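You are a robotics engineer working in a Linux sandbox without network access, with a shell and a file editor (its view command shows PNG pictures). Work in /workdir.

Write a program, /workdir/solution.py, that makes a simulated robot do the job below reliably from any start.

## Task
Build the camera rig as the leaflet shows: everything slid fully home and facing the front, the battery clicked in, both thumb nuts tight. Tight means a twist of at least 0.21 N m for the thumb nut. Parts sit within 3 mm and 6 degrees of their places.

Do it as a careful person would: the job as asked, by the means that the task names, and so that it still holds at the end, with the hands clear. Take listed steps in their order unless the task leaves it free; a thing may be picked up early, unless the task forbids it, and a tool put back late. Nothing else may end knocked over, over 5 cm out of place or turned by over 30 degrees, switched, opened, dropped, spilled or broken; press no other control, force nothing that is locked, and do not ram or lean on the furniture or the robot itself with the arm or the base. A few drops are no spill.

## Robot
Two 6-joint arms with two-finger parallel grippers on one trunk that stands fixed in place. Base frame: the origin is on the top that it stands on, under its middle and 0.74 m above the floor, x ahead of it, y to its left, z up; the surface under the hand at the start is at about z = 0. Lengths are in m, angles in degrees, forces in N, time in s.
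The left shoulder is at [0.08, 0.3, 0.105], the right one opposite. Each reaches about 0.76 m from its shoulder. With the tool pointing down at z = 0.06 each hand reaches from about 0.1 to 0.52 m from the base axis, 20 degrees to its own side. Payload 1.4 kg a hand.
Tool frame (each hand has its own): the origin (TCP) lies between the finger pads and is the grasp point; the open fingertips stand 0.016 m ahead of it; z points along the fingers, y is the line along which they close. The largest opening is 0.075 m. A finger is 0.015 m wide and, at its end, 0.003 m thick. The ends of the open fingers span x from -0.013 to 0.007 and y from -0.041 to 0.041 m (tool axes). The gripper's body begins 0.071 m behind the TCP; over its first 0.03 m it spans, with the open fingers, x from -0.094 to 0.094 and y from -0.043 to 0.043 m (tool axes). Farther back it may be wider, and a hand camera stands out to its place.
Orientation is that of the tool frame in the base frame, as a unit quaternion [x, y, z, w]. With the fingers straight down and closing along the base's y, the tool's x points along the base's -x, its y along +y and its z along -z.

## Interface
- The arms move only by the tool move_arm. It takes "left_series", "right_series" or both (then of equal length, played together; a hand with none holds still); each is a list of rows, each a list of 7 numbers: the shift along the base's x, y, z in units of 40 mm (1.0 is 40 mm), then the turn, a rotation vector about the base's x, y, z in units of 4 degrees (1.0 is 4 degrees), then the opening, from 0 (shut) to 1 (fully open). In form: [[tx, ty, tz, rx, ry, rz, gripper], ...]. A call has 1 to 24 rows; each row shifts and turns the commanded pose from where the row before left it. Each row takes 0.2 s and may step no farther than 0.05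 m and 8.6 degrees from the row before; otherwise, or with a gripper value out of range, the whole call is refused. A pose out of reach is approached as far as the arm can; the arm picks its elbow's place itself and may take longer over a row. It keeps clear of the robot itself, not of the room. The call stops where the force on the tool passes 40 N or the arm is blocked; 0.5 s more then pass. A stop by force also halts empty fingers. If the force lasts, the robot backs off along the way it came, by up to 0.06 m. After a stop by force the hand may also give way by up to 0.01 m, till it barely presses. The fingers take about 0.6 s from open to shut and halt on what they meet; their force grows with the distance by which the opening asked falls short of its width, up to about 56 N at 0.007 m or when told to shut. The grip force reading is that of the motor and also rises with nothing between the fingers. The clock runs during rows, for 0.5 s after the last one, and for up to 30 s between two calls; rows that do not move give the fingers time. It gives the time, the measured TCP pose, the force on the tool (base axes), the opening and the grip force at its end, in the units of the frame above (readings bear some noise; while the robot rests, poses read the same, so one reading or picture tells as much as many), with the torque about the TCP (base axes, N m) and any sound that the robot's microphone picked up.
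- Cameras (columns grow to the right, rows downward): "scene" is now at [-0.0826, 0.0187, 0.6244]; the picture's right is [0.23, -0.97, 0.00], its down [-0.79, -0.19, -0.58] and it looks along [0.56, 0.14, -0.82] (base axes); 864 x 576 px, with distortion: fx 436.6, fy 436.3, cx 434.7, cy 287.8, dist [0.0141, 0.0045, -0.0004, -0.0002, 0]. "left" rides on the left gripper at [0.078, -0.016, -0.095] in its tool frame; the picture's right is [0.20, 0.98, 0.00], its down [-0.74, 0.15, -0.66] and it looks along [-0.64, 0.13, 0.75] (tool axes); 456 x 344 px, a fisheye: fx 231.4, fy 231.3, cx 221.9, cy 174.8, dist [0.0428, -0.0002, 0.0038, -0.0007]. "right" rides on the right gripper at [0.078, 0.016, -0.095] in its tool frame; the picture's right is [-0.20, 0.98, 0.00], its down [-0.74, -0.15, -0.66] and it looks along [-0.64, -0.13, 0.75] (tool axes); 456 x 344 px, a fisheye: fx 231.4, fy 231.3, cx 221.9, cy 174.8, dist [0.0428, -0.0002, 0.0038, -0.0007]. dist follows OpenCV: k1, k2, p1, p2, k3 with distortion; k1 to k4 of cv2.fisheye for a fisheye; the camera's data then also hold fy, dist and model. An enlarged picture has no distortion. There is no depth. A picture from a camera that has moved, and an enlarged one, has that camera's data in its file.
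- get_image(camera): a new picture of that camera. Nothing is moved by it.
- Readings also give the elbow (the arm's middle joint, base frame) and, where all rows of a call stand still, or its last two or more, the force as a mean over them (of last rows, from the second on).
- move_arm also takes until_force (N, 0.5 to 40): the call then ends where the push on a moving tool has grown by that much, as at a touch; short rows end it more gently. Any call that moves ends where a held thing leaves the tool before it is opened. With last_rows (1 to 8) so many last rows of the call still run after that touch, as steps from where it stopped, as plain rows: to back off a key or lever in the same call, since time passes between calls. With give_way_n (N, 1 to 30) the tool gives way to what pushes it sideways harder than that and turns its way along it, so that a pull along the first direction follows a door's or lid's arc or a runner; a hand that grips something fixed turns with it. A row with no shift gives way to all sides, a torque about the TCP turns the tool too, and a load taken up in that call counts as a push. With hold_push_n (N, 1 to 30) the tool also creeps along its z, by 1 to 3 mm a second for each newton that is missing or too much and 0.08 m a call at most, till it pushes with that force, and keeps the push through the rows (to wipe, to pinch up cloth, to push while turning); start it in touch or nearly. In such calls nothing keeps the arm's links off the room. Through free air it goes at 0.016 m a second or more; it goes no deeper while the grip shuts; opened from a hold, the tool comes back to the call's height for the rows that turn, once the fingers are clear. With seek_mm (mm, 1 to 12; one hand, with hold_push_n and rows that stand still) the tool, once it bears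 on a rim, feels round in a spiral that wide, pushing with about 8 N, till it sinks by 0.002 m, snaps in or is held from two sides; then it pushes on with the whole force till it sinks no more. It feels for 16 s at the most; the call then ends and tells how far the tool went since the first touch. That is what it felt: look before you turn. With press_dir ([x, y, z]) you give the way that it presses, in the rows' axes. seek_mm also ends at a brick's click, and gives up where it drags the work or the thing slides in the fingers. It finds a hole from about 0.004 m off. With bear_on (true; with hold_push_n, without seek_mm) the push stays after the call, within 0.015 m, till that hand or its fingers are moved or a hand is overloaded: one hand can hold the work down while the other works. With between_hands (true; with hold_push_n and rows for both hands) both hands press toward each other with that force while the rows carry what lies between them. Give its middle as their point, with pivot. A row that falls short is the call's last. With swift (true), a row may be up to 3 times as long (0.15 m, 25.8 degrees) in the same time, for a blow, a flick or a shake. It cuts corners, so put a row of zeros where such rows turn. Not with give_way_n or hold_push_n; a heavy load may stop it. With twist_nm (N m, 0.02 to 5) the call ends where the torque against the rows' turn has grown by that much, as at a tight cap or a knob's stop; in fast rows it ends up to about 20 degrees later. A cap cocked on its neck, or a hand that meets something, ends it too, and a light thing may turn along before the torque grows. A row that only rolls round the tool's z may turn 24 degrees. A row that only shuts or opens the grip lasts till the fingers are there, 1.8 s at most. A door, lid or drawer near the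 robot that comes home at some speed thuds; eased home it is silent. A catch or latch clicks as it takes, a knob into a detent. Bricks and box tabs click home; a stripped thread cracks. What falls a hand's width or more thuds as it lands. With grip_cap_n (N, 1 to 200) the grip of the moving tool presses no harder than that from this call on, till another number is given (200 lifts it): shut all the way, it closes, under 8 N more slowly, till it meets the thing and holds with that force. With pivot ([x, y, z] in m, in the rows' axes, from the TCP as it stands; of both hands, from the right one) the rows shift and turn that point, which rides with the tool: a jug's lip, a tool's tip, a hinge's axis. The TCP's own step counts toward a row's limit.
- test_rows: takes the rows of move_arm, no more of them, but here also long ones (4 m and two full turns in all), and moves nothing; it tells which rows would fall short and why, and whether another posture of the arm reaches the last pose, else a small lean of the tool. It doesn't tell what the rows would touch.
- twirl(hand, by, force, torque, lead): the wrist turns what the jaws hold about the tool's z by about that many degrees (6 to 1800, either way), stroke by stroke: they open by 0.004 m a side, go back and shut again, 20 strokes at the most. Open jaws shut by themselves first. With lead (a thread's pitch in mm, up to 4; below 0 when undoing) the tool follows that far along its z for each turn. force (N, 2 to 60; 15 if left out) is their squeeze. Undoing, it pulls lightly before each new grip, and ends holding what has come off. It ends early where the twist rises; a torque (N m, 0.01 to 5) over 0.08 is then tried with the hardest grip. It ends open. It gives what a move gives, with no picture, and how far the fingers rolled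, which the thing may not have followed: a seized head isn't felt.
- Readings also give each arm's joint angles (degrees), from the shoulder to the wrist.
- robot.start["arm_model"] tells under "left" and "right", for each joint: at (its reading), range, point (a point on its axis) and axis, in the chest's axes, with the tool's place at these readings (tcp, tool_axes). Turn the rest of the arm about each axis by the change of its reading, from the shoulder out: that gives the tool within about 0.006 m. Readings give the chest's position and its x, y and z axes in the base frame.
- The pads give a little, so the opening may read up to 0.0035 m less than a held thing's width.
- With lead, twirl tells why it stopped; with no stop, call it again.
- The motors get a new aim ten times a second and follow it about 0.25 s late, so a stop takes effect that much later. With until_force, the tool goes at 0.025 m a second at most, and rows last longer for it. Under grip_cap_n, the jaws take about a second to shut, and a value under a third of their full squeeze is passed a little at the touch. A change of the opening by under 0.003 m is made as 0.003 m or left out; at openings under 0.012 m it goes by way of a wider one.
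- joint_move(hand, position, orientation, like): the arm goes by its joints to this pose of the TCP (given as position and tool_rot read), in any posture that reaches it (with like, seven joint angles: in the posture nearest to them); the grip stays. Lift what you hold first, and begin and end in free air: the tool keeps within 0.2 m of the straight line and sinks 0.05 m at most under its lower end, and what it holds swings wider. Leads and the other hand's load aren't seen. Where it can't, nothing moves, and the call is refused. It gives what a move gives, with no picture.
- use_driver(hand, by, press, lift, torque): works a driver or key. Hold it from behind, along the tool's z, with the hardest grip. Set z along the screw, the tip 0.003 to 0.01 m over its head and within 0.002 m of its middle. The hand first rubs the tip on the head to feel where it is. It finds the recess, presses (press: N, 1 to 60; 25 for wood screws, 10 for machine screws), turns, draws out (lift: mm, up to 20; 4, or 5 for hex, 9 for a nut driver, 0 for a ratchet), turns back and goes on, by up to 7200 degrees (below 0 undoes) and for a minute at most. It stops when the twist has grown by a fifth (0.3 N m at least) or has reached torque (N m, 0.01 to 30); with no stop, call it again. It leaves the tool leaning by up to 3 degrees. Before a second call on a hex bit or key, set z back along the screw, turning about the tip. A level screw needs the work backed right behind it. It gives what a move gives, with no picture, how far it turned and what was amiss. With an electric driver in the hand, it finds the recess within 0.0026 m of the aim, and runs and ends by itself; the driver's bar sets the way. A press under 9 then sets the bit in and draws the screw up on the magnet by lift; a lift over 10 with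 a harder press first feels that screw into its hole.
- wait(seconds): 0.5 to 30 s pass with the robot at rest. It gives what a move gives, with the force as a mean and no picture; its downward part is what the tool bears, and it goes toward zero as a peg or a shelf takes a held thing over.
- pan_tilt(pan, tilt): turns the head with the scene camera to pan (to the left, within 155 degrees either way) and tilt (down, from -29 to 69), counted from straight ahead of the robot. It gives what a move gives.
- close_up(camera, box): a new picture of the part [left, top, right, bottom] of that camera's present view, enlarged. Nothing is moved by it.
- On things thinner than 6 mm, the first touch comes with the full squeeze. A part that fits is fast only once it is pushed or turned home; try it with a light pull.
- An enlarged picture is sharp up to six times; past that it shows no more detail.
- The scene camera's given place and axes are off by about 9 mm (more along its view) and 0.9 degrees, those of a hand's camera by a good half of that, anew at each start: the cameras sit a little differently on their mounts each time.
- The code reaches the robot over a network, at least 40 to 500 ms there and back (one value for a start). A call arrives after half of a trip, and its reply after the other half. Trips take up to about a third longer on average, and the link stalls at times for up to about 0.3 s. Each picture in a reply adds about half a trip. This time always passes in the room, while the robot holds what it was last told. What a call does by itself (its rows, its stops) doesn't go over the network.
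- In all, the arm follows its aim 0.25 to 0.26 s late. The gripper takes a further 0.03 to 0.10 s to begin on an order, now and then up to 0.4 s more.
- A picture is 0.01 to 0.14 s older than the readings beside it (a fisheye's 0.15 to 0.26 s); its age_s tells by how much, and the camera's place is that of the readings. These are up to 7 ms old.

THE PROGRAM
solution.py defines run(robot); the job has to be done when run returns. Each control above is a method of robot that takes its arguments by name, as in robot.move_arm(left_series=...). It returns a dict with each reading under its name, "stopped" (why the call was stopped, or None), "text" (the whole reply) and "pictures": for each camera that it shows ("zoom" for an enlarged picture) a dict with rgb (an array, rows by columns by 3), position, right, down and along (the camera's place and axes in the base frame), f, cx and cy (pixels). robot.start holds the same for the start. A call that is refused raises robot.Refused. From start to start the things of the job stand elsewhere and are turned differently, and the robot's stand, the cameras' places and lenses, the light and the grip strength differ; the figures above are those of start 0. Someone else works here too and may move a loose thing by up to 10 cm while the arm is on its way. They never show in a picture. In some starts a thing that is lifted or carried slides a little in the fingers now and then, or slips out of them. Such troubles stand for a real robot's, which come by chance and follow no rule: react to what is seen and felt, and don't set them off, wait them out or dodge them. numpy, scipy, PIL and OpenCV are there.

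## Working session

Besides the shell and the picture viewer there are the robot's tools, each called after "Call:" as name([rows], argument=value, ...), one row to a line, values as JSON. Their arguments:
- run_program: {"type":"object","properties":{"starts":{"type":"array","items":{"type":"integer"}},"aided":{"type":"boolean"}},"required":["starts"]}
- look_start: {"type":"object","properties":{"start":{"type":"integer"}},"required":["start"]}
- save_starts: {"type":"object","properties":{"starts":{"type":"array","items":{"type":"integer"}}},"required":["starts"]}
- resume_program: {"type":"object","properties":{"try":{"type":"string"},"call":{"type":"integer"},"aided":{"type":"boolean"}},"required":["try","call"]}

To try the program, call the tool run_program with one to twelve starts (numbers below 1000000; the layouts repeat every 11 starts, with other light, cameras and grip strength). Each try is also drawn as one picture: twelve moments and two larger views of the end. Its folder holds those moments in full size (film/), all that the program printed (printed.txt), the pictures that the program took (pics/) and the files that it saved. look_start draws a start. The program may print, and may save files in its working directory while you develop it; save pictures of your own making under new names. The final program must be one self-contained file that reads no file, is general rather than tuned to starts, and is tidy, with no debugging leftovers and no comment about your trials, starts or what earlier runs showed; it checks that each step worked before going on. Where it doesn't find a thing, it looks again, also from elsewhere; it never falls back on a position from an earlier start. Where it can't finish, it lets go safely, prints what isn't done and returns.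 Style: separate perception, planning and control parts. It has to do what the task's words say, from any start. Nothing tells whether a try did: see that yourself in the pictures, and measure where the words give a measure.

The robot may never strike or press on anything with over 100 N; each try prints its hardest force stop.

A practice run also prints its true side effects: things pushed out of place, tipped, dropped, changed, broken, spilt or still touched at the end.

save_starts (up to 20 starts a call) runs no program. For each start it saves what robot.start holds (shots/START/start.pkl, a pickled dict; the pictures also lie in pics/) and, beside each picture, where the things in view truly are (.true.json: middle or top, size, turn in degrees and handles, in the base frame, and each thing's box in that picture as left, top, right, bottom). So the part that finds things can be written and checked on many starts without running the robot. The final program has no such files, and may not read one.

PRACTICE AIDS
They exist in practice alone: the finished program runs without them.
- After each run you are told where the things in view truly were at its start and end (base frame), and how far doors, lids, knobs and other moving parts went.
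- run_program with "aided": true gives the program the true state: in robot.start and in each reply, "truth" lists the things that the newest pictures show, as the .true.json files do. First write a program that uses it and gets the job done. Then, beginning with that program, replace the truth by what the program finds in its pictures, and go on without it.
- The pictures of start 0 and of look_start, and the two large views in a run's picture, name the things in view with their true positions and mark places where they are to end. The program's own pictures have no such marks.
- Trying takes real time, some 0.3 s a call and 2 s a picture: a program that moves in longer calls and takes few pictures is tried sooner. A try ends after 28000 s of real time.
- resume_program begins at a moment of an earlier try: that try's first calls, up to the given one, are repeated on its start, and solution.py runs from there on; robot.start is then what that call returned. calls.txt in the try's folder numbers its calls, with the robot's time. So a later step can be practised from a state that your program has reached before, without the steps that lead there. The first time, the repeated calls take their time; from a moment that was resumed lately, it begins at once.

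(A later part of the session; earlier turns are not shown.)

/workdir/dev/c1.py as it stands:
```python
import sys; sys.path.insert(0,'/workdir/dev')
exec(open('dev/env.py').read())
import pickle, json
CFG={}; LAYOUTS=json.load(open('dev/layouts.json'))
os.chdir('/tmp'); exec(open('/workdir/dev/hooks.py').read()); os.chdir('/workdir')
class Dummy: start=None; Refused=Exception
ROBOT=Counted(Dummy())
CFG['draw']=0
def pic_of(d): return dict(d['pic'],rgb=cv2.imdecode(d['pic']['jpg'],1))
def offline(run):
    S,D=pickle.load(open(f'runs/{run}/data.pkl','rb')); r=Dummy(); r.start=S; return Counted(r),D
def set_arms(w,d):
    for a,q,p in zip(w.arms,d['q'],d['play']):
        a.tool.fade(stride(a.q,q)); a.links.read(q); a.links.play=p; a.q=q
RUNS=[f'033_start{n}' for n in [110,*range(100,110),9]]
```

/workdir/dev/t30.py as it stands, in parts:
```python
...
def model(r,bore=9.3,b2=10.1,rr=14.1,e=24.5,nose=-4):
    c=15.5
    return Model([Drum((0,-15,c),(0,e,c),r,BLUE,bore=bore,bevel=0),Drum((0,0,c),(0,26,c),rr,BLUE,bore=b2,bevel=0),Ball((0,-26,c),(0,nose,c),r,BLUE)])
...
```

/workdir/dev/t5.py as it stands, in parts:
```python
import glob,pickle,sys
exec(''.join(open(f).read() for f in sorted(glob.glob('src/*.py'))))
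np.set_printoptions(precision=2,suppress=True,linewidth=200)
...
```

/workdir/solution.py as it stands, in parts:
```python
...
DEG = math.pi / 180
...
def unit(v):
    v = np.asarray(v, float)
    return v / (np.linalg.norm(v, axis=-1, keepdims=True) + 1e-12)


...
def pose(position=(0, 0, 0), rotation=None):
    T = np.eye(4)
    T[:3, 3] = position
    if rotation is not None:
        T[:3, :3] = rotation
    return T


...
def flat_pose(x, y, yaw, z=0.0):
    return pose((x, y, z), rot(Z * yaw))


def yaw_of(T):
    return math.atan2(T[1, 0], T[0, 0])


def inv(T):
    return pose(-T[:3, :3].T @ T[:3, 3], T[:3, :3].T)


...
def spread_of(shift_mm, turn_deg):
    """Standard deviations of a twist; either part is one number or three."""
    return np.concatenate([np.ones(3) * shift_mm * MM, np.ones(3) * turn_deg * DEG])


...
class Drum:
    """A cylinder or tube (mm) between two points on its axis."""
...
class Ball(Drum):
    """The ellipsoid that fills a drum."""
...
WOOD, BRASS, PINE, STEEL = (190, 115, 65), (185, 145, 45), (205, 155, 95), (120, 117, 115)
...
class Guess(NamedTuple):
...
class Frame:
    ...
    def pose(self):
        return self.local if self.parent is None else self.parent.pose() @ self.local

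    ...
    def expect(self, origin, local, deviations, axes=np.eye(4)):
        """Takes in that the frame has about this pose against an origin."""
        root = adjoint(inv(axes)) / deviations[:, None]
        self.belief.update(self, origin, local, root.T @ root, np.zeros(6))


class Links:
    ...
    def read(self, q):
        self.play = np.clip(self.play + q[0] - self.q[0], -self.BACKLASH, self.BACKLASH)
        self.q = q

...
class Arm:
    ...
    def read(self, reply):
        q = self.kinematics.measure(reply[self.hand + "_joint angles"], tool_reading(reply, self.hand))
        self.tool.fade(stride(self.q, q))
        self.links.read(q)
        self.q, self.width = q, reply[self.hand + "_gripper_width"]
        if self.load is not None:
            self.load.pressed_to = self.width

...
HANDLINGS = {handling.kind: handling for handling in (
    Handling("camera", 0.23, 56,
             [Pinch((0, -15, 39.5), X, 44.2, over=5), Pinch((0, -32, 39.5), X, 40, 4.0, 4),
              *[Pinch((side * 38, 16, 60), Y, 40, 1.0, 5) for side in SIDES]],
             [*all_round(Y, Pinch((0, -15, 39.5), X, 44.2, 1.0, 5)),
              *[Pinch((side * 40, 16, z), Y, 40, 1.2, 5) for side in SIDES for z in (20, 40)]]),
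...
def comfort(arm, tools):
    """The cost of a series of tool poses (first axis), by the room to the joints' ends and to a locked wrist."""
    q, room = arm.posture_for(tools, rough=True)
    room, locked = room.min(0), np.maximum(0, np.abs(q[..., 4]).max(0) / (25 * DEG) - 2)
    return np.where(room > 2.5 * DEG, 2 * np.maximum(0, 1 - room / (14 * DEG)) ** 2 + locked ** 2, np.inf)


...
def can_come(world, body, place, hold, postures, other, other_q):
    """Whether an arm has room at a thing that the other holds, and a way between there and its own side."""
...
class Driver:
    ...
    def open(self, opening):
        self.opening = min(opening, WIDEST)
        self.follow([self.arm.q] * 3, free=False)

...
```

```bash
cd /workdir && sed -n 1,330p src/h_grasps.py
```

```text
# =====================================================================================
# Planning: grasps, and the way from where a thing lies to where it belongs
# =====================================================================================

class Pinch(NamedTuple):
    """Two opposite spots of a thing (mm): their middle, their line and distance, and how far the tips pass them.

    A weak pinch only serves to bring a thing nearer.
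    For a thin thing that lies flat, `down` points to the table, which the tips skim however they lean.
    """
    centre: tuple
    axis: np.ndarray
    width: float
    cost: float = 0.0
    over: float = 7.0
    soft: bool = False
    down: np.ndarray = None
    weak: bool = False

    def contact(self):
        """The middle of the pinch in the tool's axes."""
        return np.array([1.75 - 0.45 * self.over, 0, 16 - self.over]) * MM

    def opening(self):
        return min(WIDEST, (self.width + 24) * MM)

    def tool(self, angle, side):
        y, centre = side * self.axis, np.array(self.centre) * MM
        z = rot(self.axis * angle * DEG) @ unit(np.cross(self.axis, Z if abs(self.axis[2]) < 0.9 else X))
        T = pose(centre, np.column_stack([np.cross(y, z), y, z])) @ pose(-self.contact())
        if self.down is None:
            return T
        return pose((self.over * MM - ((apply(T, FINGERS[0].corners) - centre) @ self.down).max()) * self.down) @ T

    def tools(self, step):
        found = np.array([self.tool(angle, side) for angle in np.arange(0, 360, step) for side in SIDES])
        return found if self.down is None else found[found[:, :3, 2] @ self.down > 0.4]


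def all_round(axis, *pinches):
    """The same pinches of round spots from the other sides."""
    return [pinch._replace(axis=rot(axis * angle * DEG) @ pinch.axis) for pinch in pinches for angle in range(15, 180, 15)]


class Grasp(NamedTuple):
    """The tool's pose in a thing's axes. A skewed grasp does not meet the thing's faces squarely."""
    tool: np.ndarray
    pinch: Pinch
    cost: float
    skewed: bool = False

    def pads(self):
        return self.tool @ pose(self.pinch.contact())

    def width(self):
        return self.pinch.width * MM

    def fills(self, opening):
        """Whether fingers that are shut to this opening have the thing between them."""
        give = 0.55 * self.width() if self.pinch.soft else min(8 * MM, 0.7 * self.width())
        return self.width() - give < opening < self.width() + 5 * MM


HAND_VIEW = unit(np.array([-0.6, 0, 0.8]))


def spins(axis, centre, count):
    centre = pose(np.array(centre) * MM)
    return np.array([centre @ turn(axis, 2 * math.pi * i / count) @ inv(centre) for i in range(count)])


def finger_points(opening, step=3 * MM):
    return np.vstack([finger.skin(step).reshape(-1, 3) + side * opening / 2 * Y for side, finger in zip(SIDES, FINGERS)])


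def above_table(hand, tools):
    """Whether a hand may be clear of the table in some poses."""
    outline = np.vstack([finger_points(0.03, 0.02), PALMS[hand].corners])
    return (tools[..., 2, :3] @ outline.T).min(-1) + tools[..., 2, 3] > 0


class Handling:
    """How one kind of thing is taken: its mass, its squeeze, its symmetries, and how it may be put down.

    The spare pinches are for a thing that has tumbled or is hard to reach.
    """

    def __init__(self, kind, mass, squeeze, pinches, spares, symmetries=np.eye(4)[None], rests=(np.eye(3),)):
        self.kind, self.model, self.mass, self.squeeze = kind, MODELS[kind], mass, squeeze
        self.pinches, self.spares, self.symmetries, self.rests = pinches, spares, symmetries, rests
        self.round = unit(rotvec(symmetries[1, :3, :3])) if len(symmetries) > 2 else np.zeros(3)
        self._square = None

    def clears(self, T, points, gap):
        points = apply(T, points)
        points = points[self.model.box_distance(points) < gap * MM]
        return not len(points) or self.model.distance(points).min() > gap * MM

    def admits(self, pinch):
        """A test whether only the pads touch the thing in a grasp, and nothing does on the way in."""
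        closed, opened = finger_points((pinch.width + 3) * MM), finger_points(pinch.opening())
        opened = np.vstack([opened - back * Z for back in (0, 0.012, 0.025)])
        palms = np.vstack([palm.skin(14 * MM) for palm in PALMS.values()]).reshape(-1, 3)
        return lambda square, T: self.clears(square, closed, 0.7) and self.clears(T, opened, 2) and self.clears(T, palms, 6)

    def foreshortening(self, T):
        """The cost of the hand's camera seeing a round thing end on."""
        return 12 * max(0.0, abs(self.round @ T[:3, :3] @ HAND_VIEW) - 0.6)

    def square_grasps(self):
        if self._square is None:
            self._square = []
            for pinch in self.pinches:
                admits, tools = self.admits(pinch), pinch.tools(5 if len(self.pinches) == 1 else 10)
                self._square += [Grasp(T, pinch, pinch.cost + pinch.soft * self.foreshortening(T)) for T in tools if admits(T, T)]
        return self._square

    def skewed_tools(self, pinch, squares, upright):
        """Some grasps turned a little: about the upright, or for a weak pinch so as to lift the hand's camera."""
        middle, pads = pose(np.array(pinch.centre) * MM), pose(pinch.contact())
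        if pinch.weak:
            return [(skew, squares @ pads @ turn(Z, skew * DEG) @ inv(pads)) for skew in (0, -12, 12)]
        return [(skew, middle @ turn(upright, skew * DEG) @ inv(middle) @ squares)
                for skew in ((0,) if self.round.any() else (0, -8, 8, -16, 16, -24, 24))]

    def awkward_grasps(self, arms, T, random):
        """Some skewed, in-between and spare grasps that reach the thing at this pose."""
        found = []
        for pinch in self.pinches + [spare for spare in self.spares if spare.down is None or abs(T[2, :3] @ spare.down) > 0.9]:
            admits, squares = self.admits(pinch), pinch.tools(2 if pinch.weak else 5)
            for skew, tools in self.skewed_tools(pinch, squares, T[2, :3]):
                placed = T @ self.symmetries[:, None] @ tools
                fits = np.any([above_table(arm.hand, placed) & (arm.posture_for(placed, True)[1] > 2.5 * DEG) for arm in arms], (0, 1))
                found += [(Grasp(tool, pinch, pinch.cost + abs(skew) / 12, abs(skew) > 10), square, admits)
                          for tool, square in zip(tools[fits], squares[fits])]
        found.sort(key=lambda option: option[0].cost + 3 * random.uniform())
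        return list(itertools.islice((grasp for grasp, square, admits in found if admits(square, grasp.tool)), 700))


LYING = rot(90 * DEG * X)
HANDLINGS = {handling.kind: handling for handling in (
    Handling("camera", 0.23, 56,
             [Pinch((0, -15, 39.5), X, 44.2, over=5), Pinch((0, -32, 39.5), X, 40, 4.0, 4),
              *[Pinch((side * 38, 16, 60), Y, 40, 1.0, 5) for side in SIDES]],
             [*all_round(Y, Pinch((0, -15, 39.5), X, 44.2, 1.0, 5)),
              *[Pinch((side * 40, 16, z), Y, 40, 1.2, 5) for side in SIDES for z in (20, 40)]]),
    Handling("battery", 0.03, 40,
             [Pinch((0, 0, 37.5), X, 34, over=3), Pinch((0, 0, 37), Y, 16, 0.5, 4), Pinch((0, 0, 21), X, 34, 0.3, 3)],
             [Pinch((0, 0, 21.5), Z, 43, 0.5, 3), Pinch((0, 0, 21), Y, 16, 0.7, 4), Pinch((0, 0, 6), X, 34, 0.5, 3)],
             spins(Z, (0, 0, 0), 2), (np.eye(3), LYING)),
    Handling("hood", 0.03, 40,
             [Pinch((0, 0, 25), X, 56), Pinch((0, 0, 38), X, 56, 0.4, 5), Pinch((0, 0, 12), X, 56, 0.4, 5),
              Pinch((0, 0, 25), Z, 50, 0.2), *[Pinch((side * 26, 0, 38), Y, 30, 1.0, 4) for side in SIDES]],
             [Pinch((0, 0, 48), Y, 30, 1.0, 4), *[Pinch((0, side * 8, 25), X, 56, 0.6, 3) for side in SIDES],
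              *[Pinch((0, side * 8, 25), Z, 50, 0.8, 3) for side in SIDES]],
             spins(Y, (0, 0, 25), 2)),
    Handling("grip", 0.05, 56,
             [Pinch((0, 0, 48), X, 29, 0, 9), Pinch((0, 0, 65), X, 29, 0.1, 9), Pinch((0, 0, 89), X, 29, 0.5, 6)],
             [Pinch((0, 0, 15), X, 29, 0.8, 6), Pinch((0, 0, 48), X, 29, 0.5, 4),
              *[Pinch((0, 0, z), X, 29, 4.5 - 0.6 * over + 0.15 * (z - 88), over, weak=True) for z in (88, 92) for over in (7, 5, 3)]],
             spins(Z, (0, 0, 0), 24)),
    Handling("bar", 0.15, 56,
             [Pinch((0, 11, 7.5), Y, 32, over=1.5), *[Pinch((side * 45, -16, 7.5), X, 31, 0.3, 1.5) for side in SIDES]],
             [Pinch((0, 11, 6), Z, 12, 0.5, 5), Pinch((0, 11, 4), Y, 32, 0.5, 3),
              *[Pinch((side * 45, -16, 4), X, 31, 0.8, 3) for side in SIDES]]),
    Handling("nut", 0.03, 56, [Pinch((0, 0, 11), X, 28.4, over=4)],
             [Pinch((0, 0, 2.5), X, 17, 0.5, 2), Pinch((0, 0, 8.5), X, 28.4, 0.5, 2)], spins(Z, (0, 0, 0), 24)),
    Handling("light", 0.06, 56,
             [Pinch((0, 0, 45), X, 58, 0.2), Pinch((0, 0, 30), X, 58), Pinch((0, 4.3, 52), Y, 18.3, 1.0),
              *[Pinch((side * 25, 0, 48), Y, 27, 1.0, 3) for side in SIDES]],
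             [*[Pinch((side * 25, 0, z), Y, 27, 1.0, 3) for side in SIDES for z in (24, 36)],
              *[Pinch((side * 22, 4.3, 37.8), Z, 43.6, 1.0, 3) for side in SIDES], Pinch((0, 1.7, 11.5), X, 22, 1.5, 2)]),
    Handling("microphone", 0.05, 56,
             [Pinch((0, 6.4, 34), X, 27, over=6), Pinch((0, -15, 34), X, 18.2, 0.4, 6),
              Pinch((0, 27, 34), X, 20.4, 0.6, 6), Pinch((0, -31, 34), X, 18.2, 0.8, 6)],
             all_round(Y, Pinch((0, -17, 34), X, 18.2, 0.6, 4), Pinch((0, 29, 34), X, 20.4, 0.8, 4),
                       Pinch((0, -33, 34), X, 18.2, 1.0, 4))),
    Handling("filter", 0.01, 30,
             [Pinch((0, 0, 54), X, 26, over=4), Pinch((0, 0, 53), Y, 4.2, 0.2, 3)],
             [Pinch((0, 0, 33), X, 50, 0.6, 4), *[Pinch((side * 18, 0, 33), Y, 4.2, 0.5, 4) for side in SIDES],
              *[Pinch((0, 0, z), axis, width, 0.5, 0.2, down=side * Y)
                for side in SIDES for z, axis, width in ((25, X, 50), (52, X, 26), (29, Z, 58))]],
             spins(Z, (0, 0, 0), 2), ()),
    Handling("windshield", 0.005, 20, [Pinch((0, -2, 15.5), X, 31, over=10, soft=True)],
             [Pinch((0, 0, 15.5), Y, 52, 1.0, 10, soft=True, weak=True)], spins(Y, (0, 0, 15.5), 24)))}


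class Joint(NamedTuple):
    """Where a thing belongs on its host (mm), the way that it goes in, and how far from there it first meets it.

    Its tips have to find the host, it takes the forces (N), and the last stretch needs a latch pressed or a thread turned.
    """
    name: str
    kind: str
    host: str
    seat: tuple
    way: np.ndarray
    travel: float
    tips: tuple
    forces: tuple
    shoe: bool = False
    last_stretch: float = 0.0

    def at(self, short, above=0.0):
        """The thing's pose on its host when it is so far (m) short of its seat."""
        return pose(np.array(self.seat) * MM - short * self.way + above * Z)

    def entry(self, gap):
        travel = self.travel * MM
        return self.at(travel, gap) if self.shoe else self.at(travel + gap)

    def symmetry_toward(self, T):
        """The symmetry that turns a thing with this pose on its host the nearest to its seat."""
        symmetries = HANDLINGS[self.kind].symmetries
        return symmetries[np.trace(T @ symmetries, axis1=1, axis2=2).argmax()]


FOOT = ((0, 0, 0),)
LIGHTLY, FIRMLY = (2.5, 3.5, 4), (3, 6, 9)
JOINTS = (
    Joint("camera", "camera", "stand", (0, -11, 40), Y, 46, ((0, 16, 0),), FIRMLY, shoe=True),
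    Joint("battery", "battery", "camera", (27.8, 16, 42), -Z, 27.5, ((-12, 0, 0), (12, 0, 0)), FIRMLY, last_stretch=10),
    Joint("hood", "hood", "camera", (0, -37, 14.5), Y, 16.5, ((0, 14.5, 25),), FIRMLY),
    Joint("left grip", "grip", "stand", (-105, 5, 40), -Z, 124, FOOT, FIRMLY),
    Joint("right grip", "grip", "stand", (105, 5, 40), -Z, 124, FOOT, FIRMLY),
    Joint("top bar", "bar", "stand", (0, -6, 135), -Z, 29, ((-105, 11, 0), (105, 11, 0)), FIRMLY),
    Joint("left nut", "nut", "stand", (-105, 5, 147), -Z, 17, FOOT, LIGHTLY, last_stretch=7),
    Joint("right nut", "nut", "stand", (105, 5, 147), -Z, 17, FOOT, LIGHTLY, last_stretch=7),
    Joint("light", "light", "bar", (-45, 10.1, 12), Y, 25, ((0, 1.7, 0),), LIGHTLY, shoe=True),
    Joint("microphone", "microphone", "bar", (45, 6.0, 12), Y, 25, ((0, 5.8, 0),), LIGHTLY, shoe=True),
    Joint("filter", "filter", "light", (0, -7.2, 20.3), -Z, 39, ((-18, 0, 0), (18, 0, 0)), LIGHTLY),
    Joint("windshield", "windshield", "microphone", (0, -28, 18.5), Y, 40, ((0, 26, 15.5),), LIGHTLY))


def rest(kind, rotation=None):
    """A thing's pose on the table at the origin, with its middle above that."""
    model, T = MODELS[kind], pose(rotation=rotation)
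    corners = apply(T, model.corners)
    lowest = min([apply(T, block.corners)[:, 2].min() for block in model.blocks]
                 + [apply(T, [drum.start, drum.end])[:, 2].min() - drum.radius * np.linalg.norm(np.cross(T[2, :3], drum.axis))
                    for drum in model.drums])
    return shift(*(-(corners.min(0) + corners.max(0))[:2] / 2), -lowest) @ T


def lift_of(arm, kind, T):
    """The shift that takes a thing off the table: far out it also comes nearer, beside an arm's mount it leaves that."""
    for mount in MOUNTS:
        if mount.box_distance(apply(T, MODELS[kind].corners)).min() < 0.01:
            return 0.025 * Z + 0.03 * unit((T[:3, 3] - mount.centre) * [1, 1, 0])
    out = (T[:3, 3] - arm.kinematics.base) * [1, 1, 0]
    far = 0.0 if kind == "filter" else np.clip((np.linalg.norm(out) - 0.5) / 0.1, 0, 1)
    return (0.03 - 0.015 * far) * Z - 0.02 * far * unit(out)


def comfort(arm, tools):
    """The cost of a series of tool poses (first axis), by the room to the joints' ends and to a locked wrist."""
    q, room = arm.posture_for(tools, rough=True)
    room, locked = room.min(0), np.maximum(0, np.abs(q[..., 4]).max(0) / (25 * DEG) - 2)
    return np.where(room > 2.5 * DEG, 2 * np.maximum(0, 1 - room / (14 * DEG)) ** 2 + locked ** 2, np.inf)


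def crowding(gap):
    return 2 * max(0.0, 1 - gap / (10 * MM)) ** 2 if gap > 1.5 * MM else np.inf


class Sites:
    """The costs of some grasps of a thing, for one arm, at some places. Room is checked only on demand."""

    def __init__(self, transfer, arm, paths, way=None):
        """The thing passes the poses of a path and is let go or taken at the last; without a way it is on the table."""
        self.transfer, self.arm, self.paths, self.way = transfer, arm, paths, way
        self.obstacles = transfer.world.obstacles_when_parked(arm, transfer.ignored)
        variants = transfer.variants
        self.costs = np.full((len(paths),) + variants.shape[:2], np.inf, np.float32)
        self.checked = np.zeros(self.costs.shape, bool)
        upright, above = None, None
        for i, path in enumerate(paths):
            if upright is None or not np.allclose(upright, path[-1, 2]):
                upright, above = path[-1, 2], np.nonzero(above_table(arm.hand, path[-1] @ variants))
            tools = path[[0, -1], None] @ variants[above]
            aside = np.arccos(np.clip(tools[-1, :, :3, 2] @ (-Z if way is None else way), -1, 1))
            self.costs[i][above] = comfort(arm, tools) + transfer.base[above[0]] + aside ** 2 * (0.6 if way is None else 1.0)
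        if way is not None:
            self.costs[:, [grasp.skewed or grasp.pinch.weak for grasp in transfer.grasps]] = np.inf
        self.best = self.costs.min(2)

    def check(self, place, grasp):
        """Makes the cost of the cheapest variant a true one; tells whether it already was."""
        index = place, grasp, self.costs[place, grasp].argmin()
        if self.checked[index]:
            return True
        width, tools = self.transfer.grasps[grasp].width(), self.paths[place] @ self.transfer.variants[index[1:]]
        backing = np.array([tools[-1] @ shift(z=-back) for back in (0, 0.015, 0.03)])
        gap = FAR
        for poses, opening in ((backing, min(width + 12 * MM, WIDEST)), (tools, width)):
            q, room = self.arm.posture_for(poses)
            if gap < MM or room.min() < DEG:
                gap = 0.0
            else:
                gap = min(gap, Space(self.arm, self.obstacles, self.transfer.world.wall, opening).clearance(q, 12 * MM).min())
        risk = self.ill_fame(tools[-1]) if self.way is None else self.brittleness(tools, self.transfer.grasps[grasp])
        self.costs[index] += crowding(gap) + risk
        self.checked[index], self.best[place, grasp] = True, self.costs[place, grasp].min()
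        return False

    def distrust(self):
        self.costs[~self.checked] += 0.3
        self.best = self.costs.min(2)

    def ill_fame(self, tool):
        """The cost of a tool pose being like those at which a grasp has failed."""
        gaps = [pose_gap(tool, failed) for arm, failed in self.transfer.world.failed_grasps if arm is self.arm]
        return sum(1.5 * math.exp(-(distance / 0.012) ** 2 - (angle / (16 * DEG)) ** 2) for distance, angle in gaps)

    def brittleness(self, tools, grasp):
        """The cost of some tool poses getting out of reach if the load swings a little between the pads."""
        pads = pose(grasp.pinch.contact())
        swung = np.array([tools @ pads @ turn(Y, side * 5 * DEG) @ inv(pads) for side in SIDES])
        return 1.2 * np.clip(1 - self.arm.posture_for(swung)[1].min() / (6 * DEG), 0, 1)

    def symmetry(self, place, grasp):
        return self.transfer.handling.symmetries[self.costs[place, grasp].argmin()]

    def hold(self, place, grasp):
        return Hold(self.arm, self.transfer.grasps[grasp], self.symmetry(place, grasp))

    def sound(self, count):
        """Up to so many grasps, spread over all costs, that truly fit at the first place."""
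```

```bash
cd /workdir && sed -n 338,362p /tmp/clean.py; echo ...; sed -n 949,975p /tmp/clean.py; grep -n "yaw_of" dev/hooks.py dev/m10.py dev/c1.py; echo; awk 'length>130{print NR": "$0}' /tmp/clean.py
```

```text
        self.shape = np.array([self.radius * self.u, self.radius * self.v, self.length / 2 * self.axis])
        self.to_sphere = np.linalg.inv(self.shape)

    def edges(self, step):
        return ()

    def flanks(self, eye, step):
        eye = (eye - self.middle) @ self.to_sphere
        normals, tangents = Drum(0 * eye, eye, 1, None).ring(int(2 * math.pi * self.radius / step))
        points = eye / (eye @ eye) + math.sqrt(max(0.0, 1 - 1 / (eye @ eye))) * normals
        return self.middle + points @ self.shape, unit(tangents @ self.shape)

    def cast(self, eye, rays):
        eye, rays = (eye - self.middle) @ self.to_sphere, rays @ self.to_sphere
        a, b = (rays * rays).sum(1), rays @ eye
        square = b * b - a * (eye @ eye - 1)
        t = (-b - np.sqrt(np.maximum(square, 0))) / a
        return np.where((square > 0) & (t > 0), t, np.inf), unit((eye + t[:, None] * rays) @ self.to_sphere.T)


def box(x, y, z, colour, bevel=0.4, drawn=True):
    """A block from its spans in mm; a single number stands for plus and minus that much."""
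    spans = [(-s, s) if np.isscalar(s) else s for s in (x, y, z)]
    return Block(list(itertools.product(*spans)), colour, bevel, drawn)

...
            yield np.arctan2(y, x), np.arctan2(-z, np.hypot(x, y)) - depression, maps

    def search_ring(self, view, camera, white, reach, allowed):
        eye = camera[:3, 3]
        distance, depression = math.hypot(reach, eye[2]), math.atan2(eye[2], reach)
        bearing_step, row_step = self.cell / reach, self.cell / distance
        heading = math.atan2(*(camera[:2, 2] - camera[:2, 1])[::-1])
        bearings = heading + np.arange(-math.pi, math.pi, bearing_step)
        feet = eye * [1, 1, 0] + reach * np.column_stack([np.cos(bearings), np.sin(bearings), 0 * bearings])
        local = apply(inv(camera), feet)
        wanted = np.flatnonzero(view.shows(view.project(local)) & (local[:, 2] > 0.02) & allowed(feet, self.RING * reach / 2))
        if not len(wanted):
            return []
        groups = [[(np.rint(across / bearing_step).astype(int), np.rint(down / row_step).astype(int), maps)
                   for across, down, maps in self.offsets(number, reach, eye[2])] for number in range(len(self.poses))]
        left, top = [min(group[i].min(initial=0) for marks in groups for group in marks) for i in (0, 1)]
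        right, bottom = [max(group[i].max(initial=0) for marks in groups for group in marks) for i in (0, 1)]
        half = int(self.RING / 4 * math.sin(2 * depression) / row_step) + 1
        columns = bearings[wanted[0]] + np.arange(left, np.ptp(wanted) + right + 1) * bearing_step
        rows = depression + np.arange(top - half, bottom + half + 1)[:, None] * row_step
        rays = np.stack(np.broadcast_arrays(np.cos(rows) * np.cos(columns), np.cos(rows) * np.sin(columns), -np.sin(rows)), -1)
        pixels = view.project(rays @ camera[:3, :3])
        colours = view.sample(pixels, int(np.clip(math.log2(row_step * view.f) + 0.4, 0, 3))) - white.astype(np.float32)
        shown = view.shows(pixels)
        maps = [found * shown for found in edge_maps(colours)] + [paint_match(colours, paint) * shown for paint in self.paints]
        maps = np.array([cv2.dilate((250 * found).astype(np.uint8), np.ones((3, 3))) for found in maps])
        windows = np.lib.stride_tricks.sliding_window_view(maps, (2 * half + 1, np.ptp(wanted) + 1), axis=(1, 2))

569:                     Drum((0, 0, 15.5), (0, 26, 15.5), 14.3, BLUE, bore=10.1, bevel=0), Ball((0, -26, 15.5), (0, -4, 15.5), 15.7, BLUE),
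574:     grip = Turned(Drum((0, 0, 0), (0, 0, 95), 14.5, WOOD, bore=4.9, bevel=0.3), (0, 19, 46, 84, 95), (14.2, 14.95, 14.1, 14.9, 14.4))
604: KEEP_OUT = MOUNTS + [Model([Drum((0, 0, 0), (0, 0, 50), 57, STEEL, drawn=False), Drum((0, 0, 0), (0, 0, 560), 36, STEEL, drawn=False)])]
982:         peaks = np.argwhere((scores > 0.12) & (scores == ndimage.maximum_filter(scores, (3, 5, 5), mode=("wrap", "nearest", "nearest"))))
986:             found.append(Guess(scores[number, row, column], flat_pose(*eye[:2], columns[column - left]) @ out @ self.poses[number]))
992:         reaches = np.exp(np.arange(math.log(max(0.17 * height, 1.3 * self.model.radius)), math.log(min(1.2, 2.6 * height)), self.RING))
1731:             trials = [trial._replace(evidence=trial.evidence + bias[1] * alike(trial.body.kind, trial.guess.pose, bias[0], 45 * DEG))
2113:                 fits = np.any([above_table(arm.hand, placed) & (arm.posture_for(placed, True)[1] > 2.5 * DEG) for arm in arms], (0, 1))
2140:               *[Pinch((0, 0, z), X, 29, 4.5 - 0.6 * over + 0.15 * (z - 88), over, weak=True) for z in (88, 92) for over in (7, 5, 3)]],
2505:         if can_come(world, body, places[i], giver, gives, taker, takes[0]) and can_come(world, body, places[i], taker, takes, giver, gives[0]):
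2575:         costs = 0.2 * comfort(arm, paths) + gaps / 0.03 + np.abs(gives[:, 3:]).sum(1) / (30 * DEG) + excess / (2 * DEG) + 15 * slant
2638:             worth *= np.clip(np.linalg.norm(unit(cameras[:, :3, 3] - middle) - unit(eye - middle), axis=1) / 0.7, 0.05, 1)[:, None]
3158:         body.expect(arm.tool, inv(grasp.tool), spread_of([50, 0.3, 50], np.array([1, 50, 1]) * (1 + 20 * grasp.skewed)), grasp.pads())
3346:         body.expect(self.host, seat, spread_of(shift_mm, turn_deg + 90 * np.abs(HANDLINGS[body.kind].round)), pose(body.model.centre))
```

```bash
cd /workdir && sed -n 976,994p /tmp/clean.py; sed -n 1728,1733p /tmp/clean.py; sed -n 2503,2507p /tmp/clean.py; sed -n 2573,2577p /tmp/clean.py; sed -n 2636,2639p /tmp/clean.py
```

```text
        scores = np.ones((len(groups),) + windows.shape[3:], np.float32)
        for score, marks in zip(scores, groups):
            for i, (across, down, numbers) in enumerate(marks):
                share = windows[numbers, down - top, across - left].sum(0, dtype=np.uint16) / np.float32(250 * len(numbers) + 1)
                score *= 0.1 + 0.9 * share if i else share
        scores = ndimage.uniform_filter(scores, (1, 3, 3), mode="nearest")
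        peaks = np.argwhere((scores > 0.12) & (scores == ndimage.maximum_filter(scores, (3, 5, 5), mode=("wrap", "nearest", "nearest"))))
        found = []
        for number, row, column in peaks[np.argsort(-scores[tuple(peaks.T)])[:60]]:
            out = shift(x=eye[2] / math.tan(rows[row - top, 0]))
            found.append(Guess(scores[number, row, column], flat_pose(*eye[:2], columns[column - left]) @ out @ self.poses[number]))
        return found

    def search(self, view, camera, allowed):
        """Guesses where a picture shows the thing. allowed(points, slack) tells where on the table it may be."""
        height, white = camera[2, 3], table_white(view, camera)
        reaches = np.exp(np.arange(math.log(max(0.17 * height, 1.3 * self.model.radius)), math.log(min(1.2, 2.6 * height)), self.RING))
        return [guess for reach in reaches for guess in self.search_ring(view, camera, white, reach, allowed)]

        view = self.world.picture(camera, centre, max(body.model.radius for body in bodies) + 0.025)
        trials = [trial for body in bodies for trial in self.trials(body, view, camera, centre)]
        if bias is not None:
            trials = [trial._replace(evidence=trial.evidence + bias[1] * alike(trial.body.kind, trial.guess.pose, bias[0], 45 * DEG))
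                      for trial in trials]
        best = max(trials, key=lambda trial: trial.evidence, default=None)
    for i in np.argsort(costs)[:min(25, (costs < 1.5).sum())]:
        gives, takes = [hold.arm.posture_for(poses[:, i])[0] for hold, poses in zip((giver, taker), tools)]
        if can_come(world, body, places[i], giver, gives, taker, takes[0]) and can_come(world, body, places[i], taker, takes, giver, gives[0]):
            return places[i]
    return None
        gaps = np.linalg.norm((arm.kinematics.tool(q + gives) - arm.kinematics.tool(q))[:, :3, 3], axis=1)
        excess = np.maximum(0, np.maximum(q + gives - arm.kinematics.high, arm.kinematics.low - q - gives)).max(1)
        costs = 0.2 * comfort(arm, paths) + gaps / 0.03 + np.abs(gives[:, 3:]).sum(1) / (30 * DEG) + excess / (2 * DEG) + 15 * slant
        space = Space(arm, world.obstacles_when_parked(arm, [body]), world.wall, 0.0)
        order = np.argsort(costs)[:np.isfinite(costs).sum()]
        worth *= weights / (1 + (lengths / distance) ** 4)
        for eye in earlier:
            worth *= np.clip(np.linalg.norm(unit(cameras[:, :3, 3] - middle) - unit(eye - middle), axis=1) / 0.7, 0.05, 1)[:, None]
        worth /= (1 + 0.3 * stride(arm.q, q))[:, None]
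```

```bash
cd /workdir && python3 - <<'E'
import glob,ast
def whole(): return ''.join(open(f).read() for f in sorted(glob.glob('src/*.py')))
def rep(a,b):
    hits=[f for f in glob.glob('src/*.py') if a in open(f).read()]
    assert len(hits)==1 and open(hits[0]).read().count(a)==1,(a,hits)
    s=open(hits[0]).read(); open(hits[0],'w').write(s.replace(a,b))
rep('''def yaw_of(T):
    return math.atan2(T[1, 0], T[0, 0])


''','')
before=ast.dump(ast.parse(whole()))
def br(a,b,n): rep(a+' '+b, a+'\n'+' '*n+b)
br('BLUE, bore=10.1, bevel=0),','Ball((0, -26',20)
br('WOOD, bore=4.9, bevel=0.3),','(0, 19, 46',18)
br('57, STEEL, drawn=False),','Drum((0, 0, 0), (0, 0, 560), 36',28)
br('np.argwhere((scores > 0.12)','& (scores ==',28)
br('found.append(Guess(scores[number, row, column],','flat_pose(',31)
br('math.log(max(0.17 * height, 1.3 * self.model.radius)),','math.log(min(1.2',35)
br('trial._replace(evidence=trial.evidence','+ bias[1]',37)
br('[1] > 2.5 * DEG)','for arm in arms], (0, 1))',31)
br('over, weak=True)','for z in (88, 92)',16)
rep('''if can_come(world, body, places[i], giver, gives, taker, takes[0]) and can_come(world, body, places[i], taker, takes, giver, gives[0]):''',
'''if (can_come(world, body, places[i], giver, gives, taker, takes[0])
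                and can_come(world, body, places[i], taker, takes, giver, gives[0])):''')
rep('''costs = 0.2 * comfort(arm, paths) + gaps / 0.03 + np.abs(gives[:, 3:]).sum(1) / (30 * DEG) + excess / (2 * DEG) + 15 * slant''',
'''costs = (0.2 * comfort(arm, paths) + gaps / 0.03 + np.abs(gives[:, 3:]).sum(1) / (30 * DEG)
                 + excess / (2 * DEG) + 15 * slant)''')
br('- unit(eye - middle), axis=1) / 0.7,','0.05, 1)[:, None]',29)
br('body.expect(arm.tool, inv(grasp.tool),','spread_of([50, 0.3, 50]',20)
br('np.abs(HANDLINGS[body.kind].round)),','pose(body.model.centre))',20)
assert before==ast.dump(ast.parse(whole()))
print('same tree')
E
cat src/*.py > solution.py && cp solution.py clean_v1.py && python3 -c "
import time;t=time.time()
import solution; print('imports',time.time()-t)" && wc solution.py
```

```text
same tree
imports 0.5589685440063477
  3904  23075 199002 solution.py
```

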